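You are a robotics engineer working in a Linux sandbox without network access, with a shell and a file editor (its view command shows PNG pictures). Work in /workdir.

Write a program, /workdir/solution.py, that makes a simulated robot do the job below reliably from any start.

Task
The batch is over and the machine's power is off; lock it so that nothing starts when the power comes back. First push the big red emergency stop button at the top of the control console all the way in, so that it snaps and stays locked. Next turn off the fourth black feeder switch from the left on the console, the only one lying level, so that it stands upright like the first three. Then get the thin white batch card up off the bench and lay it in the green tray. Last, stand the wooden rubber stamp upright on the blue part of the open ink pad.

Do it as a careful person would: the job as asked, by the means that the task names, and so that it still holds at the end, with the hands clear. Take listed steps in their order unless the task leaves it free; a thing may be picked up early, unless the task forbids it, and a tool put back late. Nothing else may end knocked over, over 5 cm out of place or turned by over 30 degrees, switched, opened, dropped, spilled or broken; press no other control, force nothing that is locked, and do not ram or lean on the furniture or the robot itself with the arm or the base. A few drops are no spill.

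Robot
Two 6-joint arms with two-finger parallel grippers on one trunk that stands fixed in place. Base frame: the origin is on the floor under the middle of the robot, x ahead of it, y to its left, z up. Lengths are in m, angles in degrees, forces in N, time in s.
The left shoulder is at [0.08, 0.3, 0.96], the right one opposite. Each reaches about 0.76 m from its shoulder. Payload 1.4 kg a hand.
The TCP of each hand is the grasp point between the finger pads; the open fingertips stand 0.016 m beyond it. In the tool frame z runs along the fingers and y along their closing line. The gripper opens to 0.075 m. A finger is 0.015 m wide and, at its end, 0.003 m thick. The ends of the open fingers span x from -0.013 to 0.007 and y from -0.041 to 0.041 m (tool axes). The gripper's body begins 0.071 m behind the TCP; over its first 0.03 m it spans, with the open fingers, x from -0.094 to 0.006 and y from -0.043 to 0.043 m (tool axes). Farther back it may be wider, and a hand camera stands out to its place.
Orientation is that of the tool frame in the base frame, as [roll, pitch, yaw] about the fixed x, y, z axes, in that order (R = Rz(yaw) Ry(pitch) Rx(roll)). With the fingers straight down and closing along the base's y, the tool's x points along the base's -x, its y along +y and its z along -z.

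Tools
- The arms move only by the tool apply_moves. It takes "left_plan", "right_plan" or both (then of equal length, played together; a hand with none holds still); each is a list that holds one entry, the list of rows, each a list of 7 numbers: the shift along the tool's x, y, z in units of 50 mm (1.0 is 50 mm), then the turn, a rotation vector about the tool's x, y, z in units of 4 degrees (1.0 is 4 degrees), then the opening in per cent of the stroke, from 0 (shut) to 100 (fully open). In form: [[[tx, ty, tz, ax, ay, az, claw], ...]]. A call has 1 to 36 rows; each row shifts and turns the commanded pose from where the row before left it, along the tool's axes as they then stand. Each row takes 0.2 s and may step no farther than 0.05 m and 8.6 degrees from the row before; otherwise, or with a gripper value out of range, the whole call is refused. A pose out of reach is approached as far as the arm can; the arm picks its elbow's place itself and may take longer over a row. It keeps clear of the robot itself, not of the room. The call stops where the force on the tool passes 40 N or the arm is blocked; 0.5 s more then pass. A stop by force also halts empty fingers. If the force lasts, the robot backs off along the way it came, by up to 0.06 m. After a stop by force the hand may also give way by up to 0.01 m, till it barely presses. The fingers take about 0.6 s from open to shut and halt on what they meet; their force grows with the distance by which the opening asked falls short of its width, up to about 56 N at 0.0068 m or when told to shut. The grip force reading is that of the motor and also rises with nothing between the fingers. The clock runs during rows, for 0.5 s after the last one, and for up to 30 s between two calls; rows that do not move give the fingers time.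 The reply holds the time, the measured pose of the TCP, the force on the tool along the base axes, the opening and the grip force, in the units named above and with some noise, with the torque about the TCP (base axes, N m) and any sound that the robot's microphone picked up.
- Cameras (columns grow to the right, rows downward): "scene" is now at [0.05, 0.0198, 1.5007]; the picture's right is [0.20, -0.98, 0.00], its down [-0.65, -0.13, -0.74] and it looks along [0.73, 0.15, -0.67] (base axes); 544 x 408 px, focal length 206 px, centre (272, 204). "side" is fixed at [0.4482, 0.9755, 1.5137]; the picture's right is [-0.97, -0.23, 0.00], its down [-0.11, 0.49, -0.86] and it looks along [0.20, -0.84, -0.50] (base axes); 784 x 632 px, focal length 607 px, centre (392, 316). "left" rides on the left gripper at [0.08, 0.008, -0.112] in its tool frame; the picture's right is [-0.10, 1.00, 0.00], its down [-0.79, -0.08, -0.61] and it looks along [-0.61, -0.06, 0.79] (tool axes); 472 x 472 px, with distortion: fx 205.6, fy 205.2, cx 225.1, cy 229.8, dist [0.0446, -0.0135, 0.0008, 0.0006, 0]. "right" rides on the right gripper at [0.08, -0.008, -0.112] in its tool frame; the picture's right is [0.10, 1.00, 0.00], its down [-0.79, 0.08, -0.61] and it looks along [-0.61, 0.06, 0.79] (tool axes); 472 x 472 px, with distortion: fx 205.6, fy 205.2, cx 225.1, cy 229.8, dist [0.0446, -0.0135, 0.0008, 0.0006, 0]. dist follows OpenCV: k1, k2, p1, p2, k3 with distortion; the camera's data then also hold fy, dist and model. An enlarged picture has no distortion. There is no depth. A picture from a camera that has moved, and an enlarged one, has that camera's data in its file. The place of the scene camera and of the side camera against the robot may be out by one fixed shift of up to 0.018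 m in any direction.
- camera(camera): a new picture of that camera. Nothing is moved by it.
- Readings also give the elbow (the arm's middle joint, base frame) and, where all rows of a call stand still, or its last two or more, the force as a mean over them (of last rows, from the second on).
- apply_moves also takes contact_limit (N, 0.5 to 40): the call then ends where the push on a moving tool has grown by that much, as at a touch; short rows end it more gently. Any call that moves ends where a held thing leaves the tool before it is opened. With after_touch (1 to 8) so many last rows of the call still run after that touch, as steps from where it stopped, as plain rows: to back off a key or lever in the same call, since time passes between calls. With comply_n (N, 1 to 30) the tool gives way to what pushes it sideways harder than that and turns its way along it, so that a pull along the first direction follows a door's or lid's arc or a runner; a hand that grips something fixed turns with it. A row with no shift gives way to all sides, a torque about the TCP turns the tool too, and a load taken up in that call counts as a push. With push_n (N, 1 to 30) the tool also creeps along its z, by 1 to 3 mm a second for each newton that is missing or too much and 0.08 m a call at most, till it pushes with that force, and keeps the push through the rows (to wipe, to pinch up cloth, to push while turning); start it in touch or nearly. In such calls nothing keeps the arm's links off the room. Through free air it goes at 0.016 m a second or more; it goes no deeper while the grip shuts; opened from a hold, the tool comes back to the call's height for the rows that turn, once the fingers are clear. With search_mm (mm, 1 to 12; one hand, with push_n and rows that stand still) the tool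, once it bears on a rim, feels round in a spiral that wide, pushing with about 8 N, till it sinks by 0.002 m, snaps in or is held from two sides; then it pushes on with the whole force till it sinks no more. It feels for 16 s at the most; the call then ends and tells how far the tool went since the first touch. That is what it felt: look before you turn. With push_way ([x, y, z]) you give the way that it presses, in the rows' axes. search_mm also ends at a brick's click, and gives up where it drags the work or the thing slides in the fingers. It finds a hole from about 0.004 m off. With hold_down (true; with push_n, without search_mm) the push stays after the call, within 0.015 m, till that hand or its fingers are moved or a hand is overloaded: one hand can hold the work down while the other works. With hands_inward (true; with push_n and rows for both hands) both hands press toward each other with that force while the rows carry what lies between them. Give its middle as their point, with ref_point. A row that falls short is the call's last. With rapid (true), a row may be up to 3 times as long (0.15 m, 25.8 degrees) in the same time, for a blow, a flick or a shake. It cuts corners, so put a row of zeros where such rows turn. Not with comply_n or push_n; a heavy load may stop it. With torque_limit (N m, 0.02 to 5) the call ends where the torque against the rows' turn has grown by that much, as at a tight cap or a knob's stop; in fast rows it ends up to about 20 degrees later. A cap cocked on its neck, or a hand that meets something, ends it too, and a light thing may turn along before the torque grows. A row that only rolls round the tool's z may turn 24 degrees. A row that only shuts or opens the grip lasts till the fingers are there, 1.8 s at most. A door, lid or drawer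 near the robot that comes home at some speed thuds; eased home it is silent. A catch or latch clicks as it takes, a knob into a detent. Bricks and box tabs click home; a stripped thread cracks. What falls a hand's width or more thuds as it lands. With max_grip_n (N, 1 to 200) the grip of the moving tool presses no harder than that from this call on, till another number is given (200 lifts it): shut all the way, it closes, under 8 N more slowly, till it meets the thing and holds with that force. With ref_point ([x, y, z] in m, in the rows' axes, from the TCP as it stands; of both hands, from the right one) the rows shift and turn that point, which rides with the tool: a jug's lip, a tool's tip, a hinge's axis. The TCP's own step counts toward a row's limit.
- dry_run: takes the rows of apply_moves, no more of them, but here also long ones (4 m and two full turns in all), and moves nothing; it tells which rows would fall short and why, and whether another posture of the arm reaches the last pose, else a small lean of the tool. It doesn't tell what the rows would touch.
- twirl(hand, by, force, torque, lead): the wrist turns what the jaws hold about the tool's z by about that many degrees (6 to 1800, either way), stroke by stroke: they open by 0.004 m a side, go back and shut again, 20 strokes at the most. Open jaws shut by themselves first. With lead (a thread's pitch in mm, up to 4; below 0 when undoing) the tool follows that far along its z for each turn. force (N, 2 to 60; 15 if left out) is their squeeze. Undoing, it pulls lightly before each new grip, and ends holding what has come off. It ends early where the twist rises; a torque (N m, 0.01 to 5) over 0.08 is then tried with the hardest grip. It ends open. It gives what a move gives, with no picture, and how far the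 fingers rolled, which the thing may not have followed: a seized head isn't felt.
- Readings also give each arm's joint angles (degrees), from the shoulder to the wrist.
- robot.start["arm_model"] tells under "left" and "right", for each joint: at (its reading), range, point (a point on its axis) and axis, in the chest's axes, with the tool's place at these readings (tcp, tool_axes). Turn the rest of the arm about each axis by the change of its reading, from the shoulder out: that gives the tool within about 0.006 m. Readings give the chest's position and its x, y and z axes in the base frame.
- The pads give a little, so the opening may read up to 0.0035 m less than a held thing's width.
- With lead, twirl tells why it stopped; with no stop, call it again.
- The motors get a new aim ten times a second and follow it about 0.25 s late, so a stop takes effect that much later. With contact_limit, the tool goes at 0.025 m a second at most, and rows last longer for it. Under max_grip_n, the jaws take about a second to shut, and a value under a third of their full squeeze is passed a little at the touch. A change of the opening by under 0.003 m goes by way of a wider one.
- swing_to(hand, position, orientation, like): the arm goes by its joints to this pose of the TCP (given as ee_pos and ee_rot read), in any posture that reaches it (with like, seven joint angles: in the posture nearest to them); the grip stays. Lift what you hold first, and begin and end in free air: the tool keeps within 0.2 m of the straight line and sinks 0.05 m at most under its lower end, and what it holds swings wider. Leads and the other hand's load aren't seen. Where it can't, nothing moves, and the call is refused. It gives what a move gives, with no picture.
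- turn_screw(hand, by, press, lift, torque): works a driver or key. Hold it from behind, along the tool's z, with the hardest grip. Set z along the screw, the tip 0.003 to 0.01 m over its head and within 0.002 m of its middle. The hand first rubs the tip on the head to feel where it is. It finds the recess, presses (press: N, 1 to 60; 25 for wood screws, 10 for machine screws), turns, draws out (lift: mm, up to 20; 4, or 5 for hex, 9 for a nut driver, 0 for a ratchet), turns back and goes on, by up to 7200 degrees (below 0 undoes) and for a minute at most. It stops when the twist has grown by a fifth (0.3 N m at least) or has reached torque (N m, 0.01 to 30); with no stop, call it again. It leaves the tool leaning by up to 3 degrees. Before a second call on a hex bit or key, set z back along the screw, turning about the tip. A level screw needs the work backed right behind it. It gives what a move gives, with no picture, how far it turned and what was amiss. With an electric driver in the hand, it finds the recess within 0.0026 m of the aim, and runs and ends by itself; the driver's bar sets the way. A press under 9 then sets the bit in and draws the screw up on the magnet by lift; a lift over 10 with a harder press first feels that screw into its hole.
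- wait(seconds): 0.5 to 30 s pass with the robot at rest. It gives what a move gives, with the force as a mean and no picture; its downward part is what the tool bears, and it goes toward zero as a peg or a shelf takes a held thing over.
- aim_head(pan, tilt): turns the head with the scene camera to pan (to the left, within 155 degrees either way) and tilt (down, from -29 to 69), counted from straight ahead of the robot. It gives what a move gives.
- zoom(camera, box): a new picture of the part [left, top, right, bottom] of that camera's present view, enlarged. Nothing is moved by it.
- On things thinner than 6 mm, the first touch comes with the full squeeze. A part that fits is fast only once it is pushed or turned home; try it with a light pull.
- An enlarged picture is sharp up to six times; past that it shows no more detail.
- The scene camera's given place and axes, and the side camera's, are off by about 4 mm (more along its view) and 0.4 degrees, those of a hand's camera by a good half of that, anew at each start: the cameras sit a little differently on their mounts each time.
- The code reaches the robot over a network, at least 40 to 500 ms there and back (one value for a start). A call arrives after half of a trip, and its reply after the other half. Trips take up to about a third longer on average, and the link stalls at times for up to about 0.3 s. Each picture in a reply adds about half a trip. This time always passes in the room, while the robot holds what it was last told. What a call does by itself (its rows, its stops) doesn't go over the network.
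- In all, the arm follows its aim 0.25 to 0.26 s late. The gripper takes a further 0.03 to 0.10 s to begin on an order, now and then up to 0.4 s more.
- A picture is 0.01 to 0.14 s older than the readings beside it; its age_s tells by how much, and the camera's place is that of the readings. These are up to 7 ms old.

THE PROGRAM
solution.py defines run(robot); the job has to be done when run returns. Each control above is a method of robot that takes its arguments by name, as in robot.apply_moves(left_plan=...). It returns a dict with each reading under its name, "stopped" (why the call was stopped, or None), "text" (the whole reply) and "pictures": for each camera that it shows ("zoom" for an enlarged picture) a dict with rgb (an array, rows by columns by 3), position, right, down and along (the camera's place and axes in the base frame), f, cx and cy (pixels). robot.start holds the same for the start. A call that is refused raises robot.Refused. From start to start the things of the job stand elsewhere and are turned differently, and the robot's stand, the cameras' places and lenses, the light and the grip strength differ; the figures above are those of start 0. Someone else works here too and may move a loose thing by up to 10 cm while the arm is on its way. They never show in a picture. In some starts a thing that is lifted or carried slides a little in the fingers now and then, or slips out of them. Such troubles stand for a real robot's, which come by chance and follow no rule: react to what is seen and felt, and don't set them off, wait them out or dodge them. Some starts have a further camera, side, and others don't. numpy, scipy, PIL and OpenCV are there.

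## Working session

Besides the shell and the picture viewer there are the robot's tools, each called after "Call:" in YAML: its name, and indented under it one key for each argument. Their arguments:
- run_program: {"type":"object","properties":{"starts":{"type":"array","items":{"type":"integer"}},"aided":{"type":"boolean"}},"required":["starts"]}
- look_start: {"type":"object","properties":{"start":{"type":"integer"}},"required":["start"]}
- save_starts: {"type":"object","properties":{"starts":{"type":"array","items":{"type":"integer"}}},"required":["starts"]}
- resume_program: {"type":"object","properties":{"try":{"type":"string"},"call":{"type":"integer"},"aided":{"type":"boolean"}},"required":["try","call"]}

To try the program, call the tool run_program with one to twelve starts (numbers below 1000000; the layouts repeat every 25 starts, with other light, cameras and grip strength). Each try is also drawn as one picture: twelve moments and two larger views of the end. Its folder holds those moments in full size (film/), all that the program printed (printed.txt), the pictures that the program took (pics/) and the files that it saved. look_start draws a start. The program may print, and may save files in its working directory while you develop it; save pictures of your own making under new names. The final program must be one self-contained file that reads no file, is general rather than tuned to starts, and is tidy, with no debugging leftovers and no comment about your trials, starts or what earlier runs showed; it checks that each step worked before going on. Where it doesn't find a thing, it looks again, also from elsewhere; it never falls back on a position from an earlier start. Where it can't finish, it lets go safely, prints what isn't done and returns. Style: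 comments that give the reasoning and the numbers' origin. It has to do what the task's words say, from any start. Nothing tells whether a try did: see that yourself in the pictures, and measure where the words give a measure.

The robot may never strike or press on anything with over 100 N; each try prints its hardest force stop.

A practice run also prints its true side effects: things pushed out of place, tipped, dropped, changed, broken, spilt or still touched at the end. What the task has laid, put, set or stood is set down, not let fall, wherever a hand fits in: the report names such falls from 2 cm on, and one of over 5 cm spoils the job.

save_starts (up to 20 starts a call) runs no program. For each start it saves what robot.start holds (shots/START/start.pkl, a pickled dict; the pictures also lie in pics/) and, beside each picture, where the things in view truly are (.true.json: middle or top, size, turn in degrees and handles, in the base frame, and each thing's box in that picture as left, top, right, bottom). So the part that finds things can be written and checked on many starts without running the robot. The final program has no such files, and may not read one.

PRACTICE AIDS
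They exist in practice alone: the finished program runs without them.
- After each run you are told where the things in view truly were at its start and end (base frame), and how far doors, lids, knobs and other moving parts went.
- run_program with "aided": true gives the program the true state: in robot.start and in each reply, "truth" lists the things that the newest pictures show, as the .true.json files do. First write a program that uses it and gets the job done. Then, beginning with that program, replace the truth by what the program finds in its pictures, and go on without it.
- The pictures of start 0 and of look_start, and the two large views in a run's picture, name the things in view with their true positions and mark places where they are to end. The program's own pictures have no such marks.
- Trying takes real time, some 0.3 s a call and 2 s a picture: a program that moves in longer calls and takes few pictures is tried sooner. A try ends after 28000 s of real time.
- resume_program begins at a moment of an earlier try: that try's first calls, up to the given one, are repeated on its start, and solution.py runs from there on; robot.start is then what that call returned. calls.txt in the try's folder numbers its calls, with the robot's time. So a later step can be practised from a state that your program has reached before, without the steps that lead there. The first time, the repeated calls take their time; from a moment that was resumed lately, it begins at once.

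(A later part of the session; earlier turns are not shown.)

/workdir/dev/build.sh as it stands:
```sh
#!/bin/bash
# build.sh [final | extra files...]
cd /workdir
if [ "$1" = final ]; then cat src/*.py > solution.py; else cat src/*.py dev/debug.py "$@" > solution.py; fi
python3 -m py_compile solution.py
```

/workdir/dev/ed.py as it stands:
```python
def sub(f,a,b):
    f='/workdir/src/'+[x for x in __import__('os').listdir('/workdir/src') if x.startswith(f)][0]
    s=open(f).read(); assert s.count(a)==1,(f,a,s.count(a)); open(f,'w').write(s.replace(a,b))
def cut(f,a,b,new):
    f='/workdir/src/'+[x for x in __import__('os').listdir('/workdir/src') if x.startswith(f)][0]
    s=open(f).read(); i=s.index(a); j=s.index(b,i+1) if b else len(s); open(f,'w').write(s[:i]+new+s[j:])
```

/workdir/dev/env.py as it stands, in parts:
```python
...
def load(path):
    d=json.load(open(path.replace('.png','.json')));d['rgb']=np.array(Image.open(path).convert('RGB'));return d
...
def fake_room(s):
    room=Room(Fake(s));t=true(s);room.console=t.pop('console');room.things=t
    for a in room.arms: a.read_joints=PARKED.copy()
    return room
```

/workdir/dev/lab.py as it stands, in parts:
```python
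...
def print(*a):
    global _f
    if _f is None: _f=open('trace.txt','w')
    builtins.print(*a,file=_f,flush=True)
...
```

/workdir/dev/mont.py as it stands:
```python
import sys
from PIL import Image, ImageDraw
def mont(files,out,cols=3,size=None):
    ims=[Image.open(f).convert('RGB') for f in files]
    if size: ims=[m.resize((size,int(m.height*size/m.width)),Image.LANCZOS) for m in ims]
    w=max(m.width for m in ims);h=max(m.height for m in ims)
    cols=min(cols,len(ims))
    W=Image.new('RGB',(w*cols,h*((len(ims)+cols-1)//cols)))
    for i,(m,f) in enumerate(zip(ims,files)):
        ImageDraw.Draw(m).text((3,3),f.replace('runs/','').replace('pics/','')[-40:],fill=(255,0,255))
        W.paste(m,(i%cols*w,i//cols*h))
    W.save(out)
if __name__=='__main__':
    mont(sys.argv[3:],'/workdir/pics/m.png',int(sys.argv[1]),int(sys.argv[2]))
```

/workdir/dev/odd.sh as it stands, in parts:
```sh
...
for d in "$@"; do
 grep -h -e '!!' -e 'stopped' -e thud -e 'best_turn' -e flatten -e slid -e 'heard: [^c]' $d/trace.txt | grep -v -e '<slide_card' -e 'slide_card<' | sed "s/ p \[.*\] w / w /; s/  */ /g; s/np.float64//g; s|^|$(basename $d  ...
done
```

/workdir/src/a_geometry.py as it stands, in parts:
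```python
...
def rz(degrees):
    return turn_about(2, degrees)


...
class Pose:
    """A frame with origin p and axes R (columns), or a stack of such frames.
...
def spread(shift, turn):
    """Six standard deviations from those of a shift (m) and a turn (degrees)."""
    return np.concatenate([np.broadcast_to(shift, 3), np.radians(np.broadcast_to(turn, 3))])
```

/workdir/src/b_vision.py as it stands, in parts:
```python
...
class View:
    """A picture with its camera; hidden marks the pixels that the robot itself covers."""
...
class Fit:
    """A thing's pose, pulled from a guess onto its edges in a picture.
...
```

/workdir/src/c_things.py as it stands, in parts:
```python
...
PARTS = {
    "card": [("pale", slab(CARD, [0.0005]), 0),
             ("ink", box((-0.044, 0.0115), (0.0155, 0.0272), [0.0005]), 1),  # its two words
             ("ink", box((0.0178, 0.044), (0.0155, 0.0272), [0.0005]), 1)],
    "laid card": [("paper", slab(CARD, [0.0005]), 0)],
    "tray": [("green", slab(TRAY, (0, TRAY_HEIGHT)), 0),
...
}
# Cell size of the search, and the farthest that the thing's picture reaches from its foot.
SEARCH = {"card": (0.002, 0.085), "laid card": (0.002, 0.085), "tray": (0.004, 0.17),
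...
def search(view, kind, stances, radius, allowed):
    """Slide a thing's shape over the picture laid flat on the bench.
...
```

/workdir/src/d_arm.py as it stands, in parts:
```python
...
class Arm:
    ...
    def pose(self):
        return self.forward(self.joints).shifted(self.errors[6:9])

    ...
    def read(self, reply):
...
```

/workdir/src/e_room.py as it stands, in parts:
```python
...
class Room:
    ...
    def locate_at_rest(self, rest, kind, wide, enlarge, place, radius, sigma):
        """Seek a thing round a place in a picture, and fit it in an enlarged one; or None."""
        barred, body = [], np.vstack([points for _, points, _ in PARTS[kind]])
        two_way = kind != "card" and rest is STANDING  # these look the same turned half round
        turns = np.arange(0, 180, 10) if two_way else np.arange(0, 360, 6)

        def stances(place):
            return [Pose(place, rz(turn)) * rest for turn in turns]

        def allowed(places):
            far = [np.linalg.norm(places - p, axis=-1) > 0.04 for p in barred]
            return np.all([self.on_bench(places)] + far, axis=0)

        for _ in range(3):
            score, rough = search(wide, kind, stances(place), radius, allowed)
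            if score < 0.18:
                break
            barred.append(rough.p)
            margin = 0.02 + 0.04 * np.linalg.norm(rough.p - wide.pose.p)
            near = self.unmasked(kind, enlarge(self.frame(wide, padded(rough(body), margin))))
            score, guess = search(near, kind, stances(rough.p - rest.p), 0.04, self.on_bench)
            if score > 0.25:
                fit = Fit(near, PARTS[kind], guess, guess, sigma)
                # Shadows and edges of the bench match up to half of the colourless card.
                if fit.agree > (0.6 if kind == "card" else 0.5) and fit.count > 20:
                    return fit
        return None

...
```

```bash
cd /workdir && cat src/f_console.py src/h_stamp.py; head -60 runs/026_start50/trace.txt | grep -n -e fit -e search -e note | head -50 | cut -c1-140; ls runs/026_start50/pics | head -60 | tr '\n' ' '
```

```text
# ---------------------------------------------------------------------------- the console's steps

def fingertips_at(point, axes):
    return Pose(point, axes) * Pose(-FINGERTIP)


def cap_travel(view, console):
    """How far the stop is in: where its outline lies best on the edges of the red."""
    travels, scores = np.arange(-0.002, 0.0121, 0.0005), []
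    for travel in travels:
        _, local, normals = outline(view, console, [cap_part(travel)])
        if len(local) < 8:
            raise Trouble("the emergency stop is hidden")
        off = find_edges(view, "red", view.project(console(local)), normals, 8)
        scores.append(np.nan_to_num(np.exp(-0.5 * (off / 1.5) ** 2)).mean())
    return travels[np.argmax(scores)]


def pointer_turn(view, console):
    """The fourth switch's turn: where its white pointer stands out most from the black bar."""
    turn, y, z = combinations(np.arange(-12, 103, 3), *[np.linspace(-0.001, 0.001, 3)] * 2)
    bars = console * Pose(np.column_stack([0 * y, y, z]) + [0, *FEEDERS[3]], rx(turn))
    lines = box([-0.0242], (0, -0.0027, 0.0027), np.linspace(0.005, 0.012, 6))
    light = sample(view.balanced().mean(2), view.project(bars(lines))).reshape(-1, 3, 6)
    return turn[np.argmax((light[:, 0] - light[:, 1:].max(1)).mean(1))]


def read_console(room):
    """Measure both controls against the rest of the panel."""
    wide = room.clear_view()
    view = room.head_view(room.frame(wide, room.console(PANEL)))
    console = Fit(view, console_parts(room.pressed, room.switch_turn)[3:], room.console,
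                  room.console, spread(0.005, 0.5)).pose
    view = room.head_view(room.frame(wide, console([[-0.04, -0.03, 0.03], [-0.03, 0.12, -0.18]])))
    room.pressed, room.switch_turn = cap_travel(view, console), pointer_turn(view, console)


def stop_is_in(room):
    read_console(room)
    return room.pressed > 0.6 * CAP_TRAVEL


def switch_is_off(room):
    read_console(room)
    return abs(room.switch_turn) < 12


def face_console(room, arm, goal, gaps, opening):
    """Close in on a pose at the panel in stages, calibrating the arm at each."""
    inward = room.console.R[:, 0]
    room.take(arm, goal.shifted(-gaps[0] * inward), opening)
    for gap in gaps:
        arm.line(goal.shifted(-gap * inward))
        if not room.sight_console(arm):
            raise Trouble(f"the {arm.name} hand's camera does not make out the console")
    arm.settle(goal.shifted(-gaps[-1] * inward))


def push_stop(room):
    console = room.console
    inward = console.R[:, 0]
    # The stop is at the end of the arms' reach, which is longest with the hand tilted up.
    yaw, pitch, roll = combinations(range(-32, 33, 8), (0, -10, -20), range(-90, 91, 45))
    goals = fingertips_at(console([CAP_FACE, 0, 0]), console.R @ rz(yaw) @ ry(90 + pitch) @ rz(roll))
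    stations = [goals.shifted(depth * inward) for depth in (-0.09, -0.025, 0.015)]
    # Rolled half way to the left, the camera takes in the most of the panel.
    merit = -np.hypot(yaw, pitch) / 80 - np.abs(roll + 45) / 400
    arm, i = room.choose("the emergency stop",
                         lambda arm: merit + room.rate(arm, stations, width=0, touching=True))
    face_console(room, arm, goals[i], (0.09, 0.025), 0.0)
    arm.line(goals[i], step=0.004, free=False)
    # It snaps in at about 20 N; going up in stages, the push ends soon after the click.
    for force in (6, 10, 14, 18, 23, 28, 34):
        ahead = min(force / 18, 1) * CAP_TRAVEL * inward
        if arm.press(force * inward, ahead) or "click" in arm.reply["text"]:
            break
    arm.line(goals[i].shifted(-0.07 * inward))


def turn_switch(room):
    console, start = room.console, room.switch_turn
    inward = console.R[:, 0]

    def hold(turn, lean):
        """The fingers on both sides of the bar, 11 mm from the panel."""
        return fingertips_at(console([-0.011, *FEEDERS[3]]), console.R @ rx(turn) @ ry(90 + lean))

    leans = np.array([0, 8, 16, 24, -8])
    stations = [hold(turn, leans) for turn in np.linspace(start, -3, 5)]
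    stations += [stations[0].shifted(-0.07 * inward), stations[-1].shifted(-0.05 * inward)]
    arm, i = room.choose("the feeder switch", lambda arm: room.rate(
        arm, stations, width=0.032, touching=True) - np.abs(leans) / 40)
    face_console(room, arm, hold(start, leans[i]), (0.07, 0.035), 0.032)
    arm.line(hold(start, leans[i]), step=0.005)
    arm.settle(hold(start, leans[i]))
    arm.grip(0, max_grip_n=30)
    # The hand trails by a few degrees, so this ends at the switch's stop without forcing it.
    arm.follow([arm.solve(hold(turn, leans[i])) for turn in np.linspace(start, -3, 27)[1:]],
               free=False)
    arm.grip(0.032)
    arm.line(arm.pose.shifted(-0.05 * inward))


# ---------------------------------------------------------------------------- the stamp
# It is held by its round knob, which can be gripped from any side and under which it hangs
# upright. The block must lie along the pad, or it would stand on the pad's raised rim.

STAMP_OPENING = 0.062
STAMP_FINGERS = dict(width=STAMP_OPENING, load=NO_LOAD, skip=["stamp"])
STAMP_BALLS = np.array([(x, y, 0.011, 0.012) for x in (-0.022, 0, 0.022) for y in (-0.007, 0.007)]
                       + [(0, 0, 0.035, 0.012), (0, 0, KNOB_HEIGHT, KNOB_RADIUS)])


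def stamp_move(room, targets, merits):
    """The best way to take the stamp to one of the targets: arm, grip and target; or None."""
    stamp = room.things["stamp"]
    yaw, pitch, roll = combinations(range(0, 360, 10), (180, 170, 160, 150, 140, 130, 122, 115, 108),
                                    [0] if is_upright(stamp) else range(-90, 91, 15))
    # Over a toppled stamp the fingertips must stop short of the bench.
    depth = Pose([0.003, 0, 0.002 if is_upright(stamp) else -0.006])
    grips = Pose(stamp([0, 0, KNOB_HEIGHT]), rz(yaw) @ ry(pitch) @ rz(roll)) * depth
    across = np.abs(grips.R[..., 1] @ stamp.R[:, 2]) < 0.2  # both fingers on the knob's waistline
    best, move = -np.inf, None
    for arm in room.arms:
        usable = np.flatnonzero(across & (arm.leeway(arm.solve(grips)) > 3))
        usable = usable[np.isfinite(room.rate(arm, [grips[usable]], **STAMP_FINGERS))]
        i, j = combinations(usable, range(len(merits)))
        picks, places = grips[i], targets[j] * stamp.inverse() * grips[i]
        # The steeper the hand, the farther its camera and wrist keep from the bench.
        merit = merits[j] - np.maximum(picks.R[:, 2, 2], places.R[:, 2, 2]) - 1
        leeway = np.minimum(arm.leeway(arm.solve(picks)), arm.leeway(arm.solve(places)))
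        k = np.argsort(-merit - np.minimum(leeway / 15, 1))
        k = k[leeway[k] > 3][:300]
        if len(k):
            stations = [pose[k].shifted(up * UP) for pose in (picks, places) for up in (0, 0.06)]
            ratings = merit[k] + room.rate(arm, stations, **STAMP_FINGERS)
            if ratings.max() > best:
                k = k[ratings.argmax()]
                best, move = ratings.max(), (arm, picks[k], targets[j[k]])
    return move


def on_pad(room):
    """The stamp's poses on the blue part, with their merits; 16 degrees still leave 7 mm."""
    flip, turn = combinations((0, 180), (0, 8, -8, 16, -16))
    return room.things["pad"] * Pose(PAD_TOP * UP, rz(flip + turn)), -np.abs(turn) / 20


def on_the_way(room, rest):
    """Free poses for the stamp on the bench, with merits for being better placed there."""
    x, y, turn = combinations((-0.4, -0.33, -0.26), np.arange(-0.5, 0.31, 0.07), range(0, 360, 20))
    poses = room.console * Pose(np.column_stack([x, y, 0 * x + BENCH_Z]), rz(turn)) * rest
    poses = poses[distances(poses([0, 0, 0.03]), room.loose_boxes(["stamp"])) > 0.06]
    pad = room.things["pad"]
    merits = -4 * np.linalg.norm(poses.p - pad.p, axis=1)
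    if rest is TOPPLED:  # it can only be set upright when its knob points toward the robot
        return poses, merits - 2 * poses.R[:, 0, 2]
    return poses, merits - np.abs(wrap(poses.yaw - pad.yaw, 180)) / 120


def stamp_in_hand(arm, held):
    """Measure how the stamp lies in the fingers, where it may have slid or swung; or None."""
    around = Room.frame(arm.view(), padded(arm.pose(arm.load[:, :3]), 0.03))
    view, knob = arm.view(around, hide_load=False), Pose(KNOB_HEIGHT * UP)
    fits = []
    for swing in (0, 12, -12, 25, -25):
        about = Pose((held * knob).p)
        guess = arm.pose * about * Pose(R=ry(swing)) * about.inverse() * held * knob
        parts = [(colour, points - knob.p, layer) for colour, points, layer in PARTS["stamp"]]
        fits.append(Fit(view, parts, guess, guess, spread(0.005, 8), (14, 10, 7, 4, 3, 3)))
        if fits[-1].agree > 0.8:
            break
    fit = max(fits, key=lambda fit: fit.agree)
    return arm.pose.inverse() * fit.pose * knob.inverse() if fit.agree > 0.6 else None


def pick_stamp(room, arm, grip):
    """Take the stamp by its knob and lift it a little; gives its pose in the hand.

    Gives None if the hand's camera shows it elsewhere than planned.
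    """
    knob = room.things["stamp"]([0, 0, KNOB_HEIGHT])
    room.take(arm, grip.shifted(0.06 * UP), STAMP_OPENING)
    for height in (0.025, 0):
        stamp, shifted = room.sight(arm, "stamp")
        if stamp is None:
            raise Trouble(f"the {arm.name} hand does not find the stamp")
        if shifted:
            return None
        goal = grip.shifted(stamp([0, 0, KNOB_HEIGHT]) - knob + height * UP)
        arm.line(goal, step=0.006)
    arm.settle(goal)
    grip = arm.pose
    arm.grip(0, max_grip_n=50)
    if not 0.02 < arm.width < 0.036:  # the knob is 31 mm across
        arm.release([grip, grip.shifted(0.05 * UP)], STAMP_OPENING)
        raise Trouble("the fingers did not close on the stamp's knob")
    held = grip.inverse() * stamp
    arm.holds, arm.load = "stamp", np.column_stack([held(STAMP_BALLS[:, :3]), STAMP_BALLS[:, 3]])
    arm.way_back = [grip, grip.shifted(0.05 * UP)], STAMP_OPENING
    arm.tried.append(arm.joints)
    arm.move(grip.shifted(0.02 * UP), step=0.005)
    return held


def bring_over_pad(room, arm, held):
    """Carry the stamp over the pad and measure that from there; gives the stamp's target."""
    for _ in range(3):
        targets, merits = on_pad(room)
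        places = targets * held.inverse()
        _, i = room.choose("the pad with the stamp", lambda arm: merits + room.rate(
            arm, [places, places.shifted(0.05 * UP)], **STAMP_FINGERS), [arm])
        room.carry(arm, places[i].shifted(0.03 * UP))
        if room.find_again(arm, "pad"):
            return on_pad(room)[0][i]
    raise Trouble("the pad does not stay in its place")


def stand_stamp(room, arm, held, target):
    # Aimed 3 mm too low, it is sure to stand before the fingers open.
    place = (target * (stamp_in_hand(arm, held) or held).inverse()).shifted(-0.003 * UP)
    room.set_down(arm, [place, place.shifted(0.05 * UP)], STAMP_OPENING)
    room.things["stamp"] = target


def stamp_is_on_pad(room):
    room.survey()
    room.require("pad", "stamp")
    stamp = room.things["pad"].inverse() * room.things["stamp"]
    foot = stamp(slab(BLOCK, [0]))
    return is_upright(stamp) and (np.abs(foot[:, :2]) < PAD - 0.002).all()


def move_stamp(room):
    """Stand the stamp on the pad or, if no one grip does that, put it in a better place."""
    for _ in range(3):
        direct = stamp_move(room, *on_pad(room))
        move = (direct or stamp_move(room, *on_the_way(room, STANDING))
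                or stamp_move(room, *on_the_way(room, TOPPLED)))
        if move is None:
            raise Trouble("no hand can take the stamp")
        arm, grip, target = move
        held = pick_stamp(room, arm, grip)
        if held:
            target = bring_over_pad(room, arm, held) if direct else target
            return stand_stamp(room, arm, held, target)
    raise Trouble("the stamp does not stay in its place")


5:   fit #0 red agree 0.96 n 300
6:   search card f 231 score 0.66 [0.4504 0.4096 0.883 ] -114
7:   search card f 1150 score 0.63 [0.4504 0.4096 0.883 ] -114
8:   fit #1 pale agree 0.91 n 129
9:   note card [0.45  0.409 0.883] -114 console frame [-0.3808  0.0811] -114 
10:   search tray f 231 score 0.80 [0.6304 0.0116 0.883 ] 140
11:   search tray f 1154 score 0.86 [0.6304 0.0156 0.883 ] 140
12:   fit #2 green agree 0.91 n 63
13:   note tray [0.6296 0.0165 0.883 ] 137 console frame [-0.2006 -0.3111] 137 
14:   search pad f 231 score 0.62 [0.6394 0.4276 0.883 ] 10
15:   search pad f 1150 score 0.80 [0.6394 0.4216 0.883 ] 10
16:   fit #3 blue agree 1.00 n 80
17:   note pad [0.639  0.4207 0.883 ] 9 console frame [-0.1917  0.0932] 9 
18:   search stamp f 231 score 0.68 [0.5144 0.2276 0.883 ] 60
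19:   search stamp f 1164 score 0.85 [0.5144 0.2256 0.883 ] 70
20:   fit #4 wood agree 1.00 n 84
21:   note stamp [0.5151 0.2253 0.883 ] 66 console frame [-0.3154 -0.1024] 66 
24:   fit #5 red agree 0.82 n 163
29:   fit #6 red agree 0.97 n 207
32:   search card f 231 score 0.66 [0.4504 0.4096 0.883 ] -114
33:   search card f 1150 score 0.63 [0.4504 0.4096 0.883 ] -114
34:   fit #7 pale agree 0.91 n 129
35:   note card [0.45  0.409 0.883] -114 console frame [-0.3808  0.0811] -114 
36:   search tray f 231 score 0.80 [0.6304 0.0116 0.883 ] 140
37:   search tray f 1154 score 0.86 [0.6304 0.0156 0.883 ] 140
38:   fit #8 green agree 0.91 n 63
39:   note tray [0.6295 0.0165 0.883 ] 137 console frame [-0.2006 -0.3111] 137 
40:   search pad f 231 score 0.62 [0.6394 0.4276 0.883 ] 10
41:   search pad f 1150 score 0.80 [0.6394 0.4216 0.883 ] 10
42:   fit #9 blue agree 1.00 n 80
43:   note pad [0.639  0.4207 0.883 ] 9 console frame [-0.1917  0.0932] 10 
44:   search stamp f 231 score 0.68 [0.5144 0.2276 0.883 ] 60
45:   search stamp f 1164 score 0.85 [0.5144 0.2256 0.883 ] 70
46:   fit #10 wood agree 1.00 n 84
47:   note stamp [0.5151 0.2253 0.883 ] 66 console frame [-0.3154 -0.1024] 66 
50:   search card f 205 score 0.47 [0.44  0.407 0.883] -114
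51:   search card f 375 score 0.43 [0.48  0.391 0.883] 66
52:   fit #11 pale agree 0.41 n 73
53:   search card f 205 score 0.47 [0.482 0.391 0.883] 66
54:   search card f 454 score 0.42 [0.482 0.393 0.883] 66
55:   fit #12 pale agree 0.49 n 95
56:   search card f 205 score 0.31 [0.498 0.429 0.883] 66
57:   search card f 491 score 0.42 [0.482 0.393 0.883] 66
58:   fit #13 pale agree 0.58 n 104
000_left.json 000_left.png 000_right.json 000_right.png 000_scene.json 000_scene.png 000_side.json 000_side.png 009_scene.json 009_scene.png 011_scene.json 011_scene.png 012_zoom.json 012_zoom.png 013_scene.json 013_scene.png 014_zoom.json 014_zoom.png 015_zoom.json 015_zoom.png 016_zoom.json 016_zoom.png 017_zoom.json 017_zoom.png 020_left.json 020_left.png 021_zoom.json 021_zoom.png 026_right.json 026_right.png 027_zoom.json 027_zoom.png 030_scene.json 030_scene.png 031_zoom.json 031_zoom.png 032_zoom.json 032_zoom.png 033_zoom.json 033_zoom.png 034_zoom.json 034_zoom.png 035_scene.json 035_scene.png 036_zoom.json 036_zoom.png 037_scene.json 037_scene.png 038_zoom.json 038_zoom.png 041_left.json 041_left.png 042_zoom.json 042_zoom.png 043_zoom.json 043_zoom.png 044_zoom.json 044_zoom.png 047_scene.json 047_scene.png 
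```

```bash
cd /workdir && python3 dev/mont.py 3 500 runs/026_start50/fit09.jpg runs/026_start50/fit11.jpg runs/026_start50/fit12.jpg
```

```text
(no output)
```

View /workdir/pics/m.png

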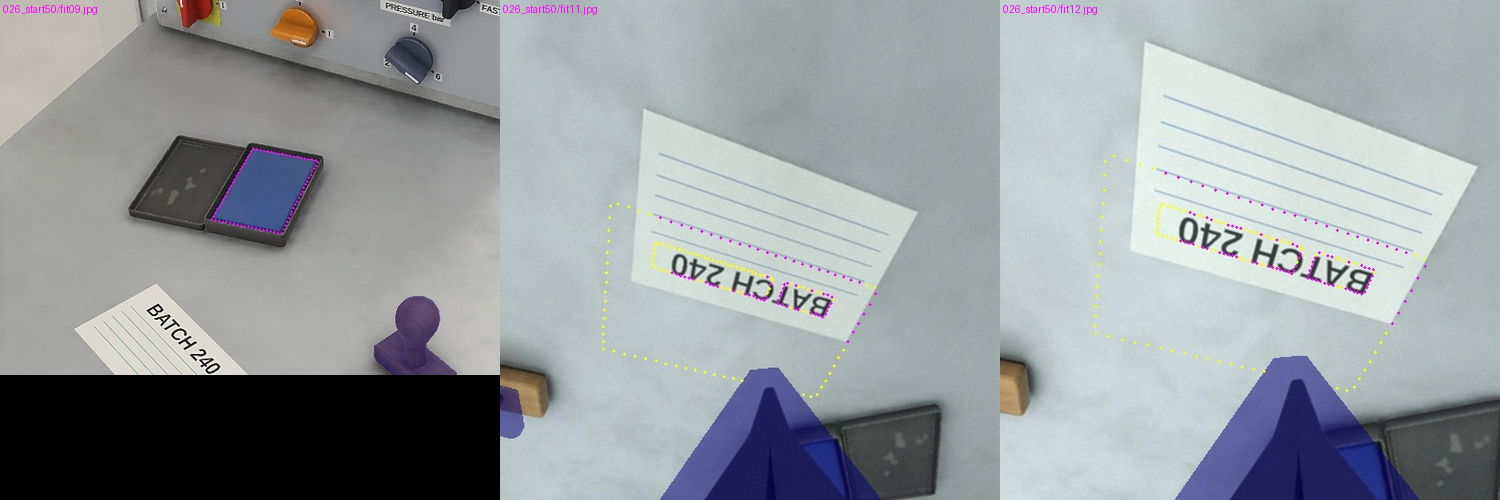

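```bash
cd /workdir && cat > dev/e11.py <<'EOF'
from ed import *
sub('e_', '''                fit = Fit(near, PARTS[kind], guess, guess, sigma)
''', '''                guesses = [guess, guess * ROUND_THE_WORDS] if kind == "card" else [guess]
                fit = max((Fit(near, PARTS[kind], each, each, sigma) for each in guesses),
                          key=lambda fit: fit.agree)
''')
sub('c_', '''# Cell size of the search,''', '''# The card's line of print looks much the same turned half round; only its rim can tell.
ROUND_THE_WORDS = Pose([0, 0.0155 + 0.0272, 0], rz(180))
# Cell size of the search,''')
EOF
cd dev && python3 e11.py && cd .. && cat > dev/t50.py <<'EOF'
exec(open('/workdir/dev/env.py').read())
room=fake_room(0)
fs=sorted(glob.glob('/workdir/runs/026_start50/pics/*_zoom.png'))
n=0
for f in fs:
    p=load(f)
    if p['position'][2]>1.3 or int(os.path.basename(f)[:3])<40: continue
    v=View(p)
    c=room.things['card']
    st=[Pose(c.p,rz(t)) for t in range(0,360,6)]
    s,g=search(v,'card',st,0.06,room.on_bench)
    r=[Fit(v,PARTS['card'],e,e,spread((0.03,0.03,0.012),(3,3,30))) for e in (g,g*ROUND_THE_WORDS)]
    print(os.path.basename(f),round(s,2),[(round(x.agree,2),round(x.pose.yaw),x.pose.p.round(3)) for x in r])
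    n+=1
    if n>12: break
EOF
python3 dev/t50.py | sed 's/np.float64//g'
```

```text
042_zoom.png 0.59 [((0.89), -115, array([0.448, 0.411, 0.885])), ((0.43), 64, array([0.487, 0.393, 0.885]))]
043_zoom.png 0.58 [((0.88), -115, array([0.448, 0.412, 0.885])), ((0.48), 64, array([0.487, 0.393, 0.884]))]
044_zoom.png 0.59 [((0.87), -115, array([0.448, 0.412, 0.885])), ((0.51), 64, array([0.487, 0.393, 0.884]))]
059_zoom.png 0.58 [((0.9), -115, array([0.447, 0.412, 0.885])), ((0.51), 65, array([0.486, 0.394, 0.884]))]
060_zoom.png 0.61 [((0.87), -115, array([0.447, 0.412, 0.885])), ((0.42), 65, array([0.485, 0.394, 0.885]))]
061_zoom.png 0.6 [((0.87), -115, array([0.447, 0.412, 0.885])), ((0.54), 65, array([0.486, 0.394, 0.884]))]
076_zoom.png 0.58 [((0.88), -115, array([0.446, 0.412, 0.885])), ((0.49), 65, array([0.484, 0.394, 0.884]))]
077_zoom.png 0.61 [((0.88), -115, array([0.446, 0.412, 0.885])), ((0.44), 65, array([0.484, 0.394, 0.885]))]
078_zoom.png 0.59 [((0.84), -115, array([0.446, 0.412, 0.885])), ((0.53), 65, array([0.484, 0.394, 0.884]))]
093_zoom.png 0.6 [((0.9), -115, array([0.447, 0.412, 0.887])), ((0.41), 60, array([0.487, 0.391, 0.887]))]
094_zoom.png 0.58 [((0.88), -115, array([0.447, 0.412, 0.887])), ((0.39), 61, array([0.489, 0.39 , 0.883]))]
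095_zoom.png 0.59 [((0.8), -115, array([0.448, 0.412, 0.887])), ((0.44), 63, array([0.489, 0.392, 0.883]))]
109_zoom.png 0.59 [((0.87), -115, array([0.449, 0.41 , 0.884])), ((0.44), 64, array([0.488, 0.392, 0.884]))]
```

```bash
cd /workdir && sed -n '22,31p;47,50p' runs/026_start50/trace.txt | cut -c1-260; cat dev/x3.py
```

```text
   choose that viewpoint {'left': (1, 1, 2.0)}
  25.4 l _follow<sweep<travel 20 p [0.4496 0.3895 1.0828] lag [ 1. -4.  2.] F [2. 2. 2.] tq [-0.03, 0.16, 0.02] w 0.0749 0.0  
   fit #5 red agree 0.82 n 163
   learn agree 0.82 n 163 tool moved [ 17.9   4.  -22.7] [-2.4  2.4 -0.1] left [ 2.1 -0.4  0.6] [-0.2  1.5  0.6] err [-0.1  3.2 -0.1 -0.2 -0.4  1.8] [11.  4. -3.  0.  0.  1.]
  30.8 l _follow<sweep<travel 20 p [0.0512 0.5405 1.0268] lag [-2.  1.  4.] F [-1. -4. -4.] tq [0.06, -0.06, -0.03] w 0.0749 0.0  
   choose that viewpoint {'right': (1, 1, 2.0)}
  38.2 r _follow<sweep<travel 34 p [ 0.3401 -0.0116  1.0826] lag [-0. -1.  1.] F [3. 0. 0.] tq [-0.02, 0.07, 0.06] w 0.0749 0.0  
   fit #6 red agree 0.97 n 207
   learn agree 0.97 n 207 tool moved [5.2 6.8 1. ] [ 0.7 -0.1  0.5] left [-1.2 -1.  -0.1] [-0.   0.1 -0.2] err [ 0.   0.9 -0.5 -0.9 -0.5  0.4] [ 4.  3. -1.  0. -0.  0.]
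  46.6 r _follow<sweep<travel 34 p [ 0.0422 -0.5353  1.0297] lag [-2. -1.  2.] F [ 0.  3. -4.] tq [-0.06, -0.03, 0.05] w 0.0749 0.0  
   note stamp [0.5151 0.2253 0.883 ] 66 console frame [-0.3154 -0.1024] 66 
   choose the card {'left': (117, 195, 1.78), 'right': (0, 195, -inf)}
  56.0 l _follow<sweep<travel 20 p [0.4657 0.4092 0.9689] lag [ 1. -2. -0.] F [-1. -2. -1.] tq [0.05, 0.04, 0.07] w 0.0 42.7  
   search card f 205 score 0.47 [0.44  0.407 0.883] -114
_dropped = set(); _oldfollow = Arm.follow
def _follow(self, path, free=True, **o):
    import sys
    if self.holds and self.holds not in _dropped and sys._getframe(1).f_code.co_name == 'carry':
        _dropped.add(self.holds)
        rng = np.random.default_rng(int(self.robot.start['pictures']['scene']['rgb'].sum()) + len(_dropped))
        part = rng.random(); _oldfollow(self, path[:max(1, int(part * len(path)))], free, **o)
        lost, self.holds, self.load = self.holds, None, NO_LOAD
        self.grip(0.04 if lost == 'card' else 0.07)
        if lost == 'card': self.send(between(self.aim, self.aim * Pose([0, 0, -0.03]), 0.03, 5))
        self.grip(0)
        raise Trouble('dropped %s at %.2f' % (lost, part))
    return _oldfollow(self, path, free, **o)
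Arm.follow = _follow
STEPS = STEPS[2:]
```

```bash
cd /workdir && python3 dev/mont.py 2 700 runs/026_start50/fit05.jpg runs/026_start50/fit06.jpg; grep -h -A1 'red agree' runs/02[0-6]_*/trace.txt | grep learn | awk '{print $3}' | sort -n | uniq -c | head -20 | tr '\n' ' '; for d in runs/02[0-6]_*; do grep -h -m2 learn $d/trace.txt; done | sed 's/.*agree \([0-9.]*\) .*tool moved \(\[[^]]*\]\).*/\1 \2/' | tr -d '[]' | awk '{printf "%s:%.0f ", $1,$4}'
```

```text
      1 0.66       1 0.74       1 0.78       1 0.79       1 0.80       2 0.82       2 0.83       2 0.84       2 0.85       1 0.86       2 0.87       5 0.88       8 0.89       8 0.90      12 0.91      12 0.92      10 0.93      10 0.94      18 0.95       9 0.96 0.90:-24 0.97:-0 0.95:-19 0.96:6 0.89:-24 0.97:-20 0.78:-8 0.96:-4 0.89:4 0.97:0 0.80:-7 0.79:-24 0.88:-8 0.97:23 0.91:6 0.91:1 0.97:6 0.98:-20 0.95:-10 0.98:9 0.98:12 0.98:-8 0.92:-20 0.98:-28 0.97:-12 0.96:14 0.98:18 0.94:-17 0.83:16 0.97:-4 0.89:-9 0.97:8 0.94:-1 0.94:-15 0.98:-10 0.97:-4 0.83:12 0.99:-3 0.99:-1 0.98:-5 0.74:5 0.98:-17 0.92:-23 0.85:-20 0.96:-21 0.85:14 0.95:-21 1.00:14 0.95:-21 0.97:-19 0.90:8 0.98:-9 0.98:5 0.95:4 0.98:-3 0.99:-2 0.82:-23 0.97:1 0.94:-23 0.97:-24 0.66:8 0.95:11 0.93:-1 0.84:-4 0.82:-2 0.97:-5 0.91:6 0.97:-8 
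```

View /workdir/pics/m.png

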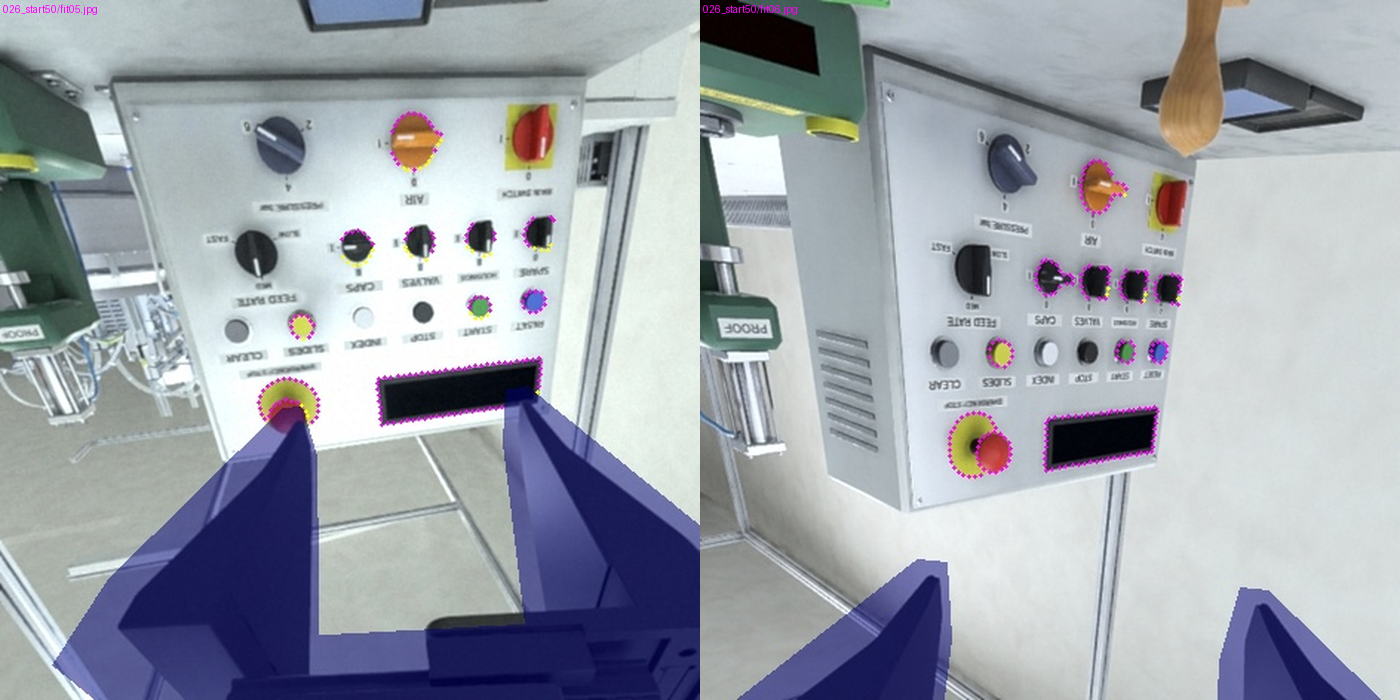

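```bash
cd /workdir && dev/build.sh /dev/null && wc -l solution.py
```

```text
2099 solution.py
```

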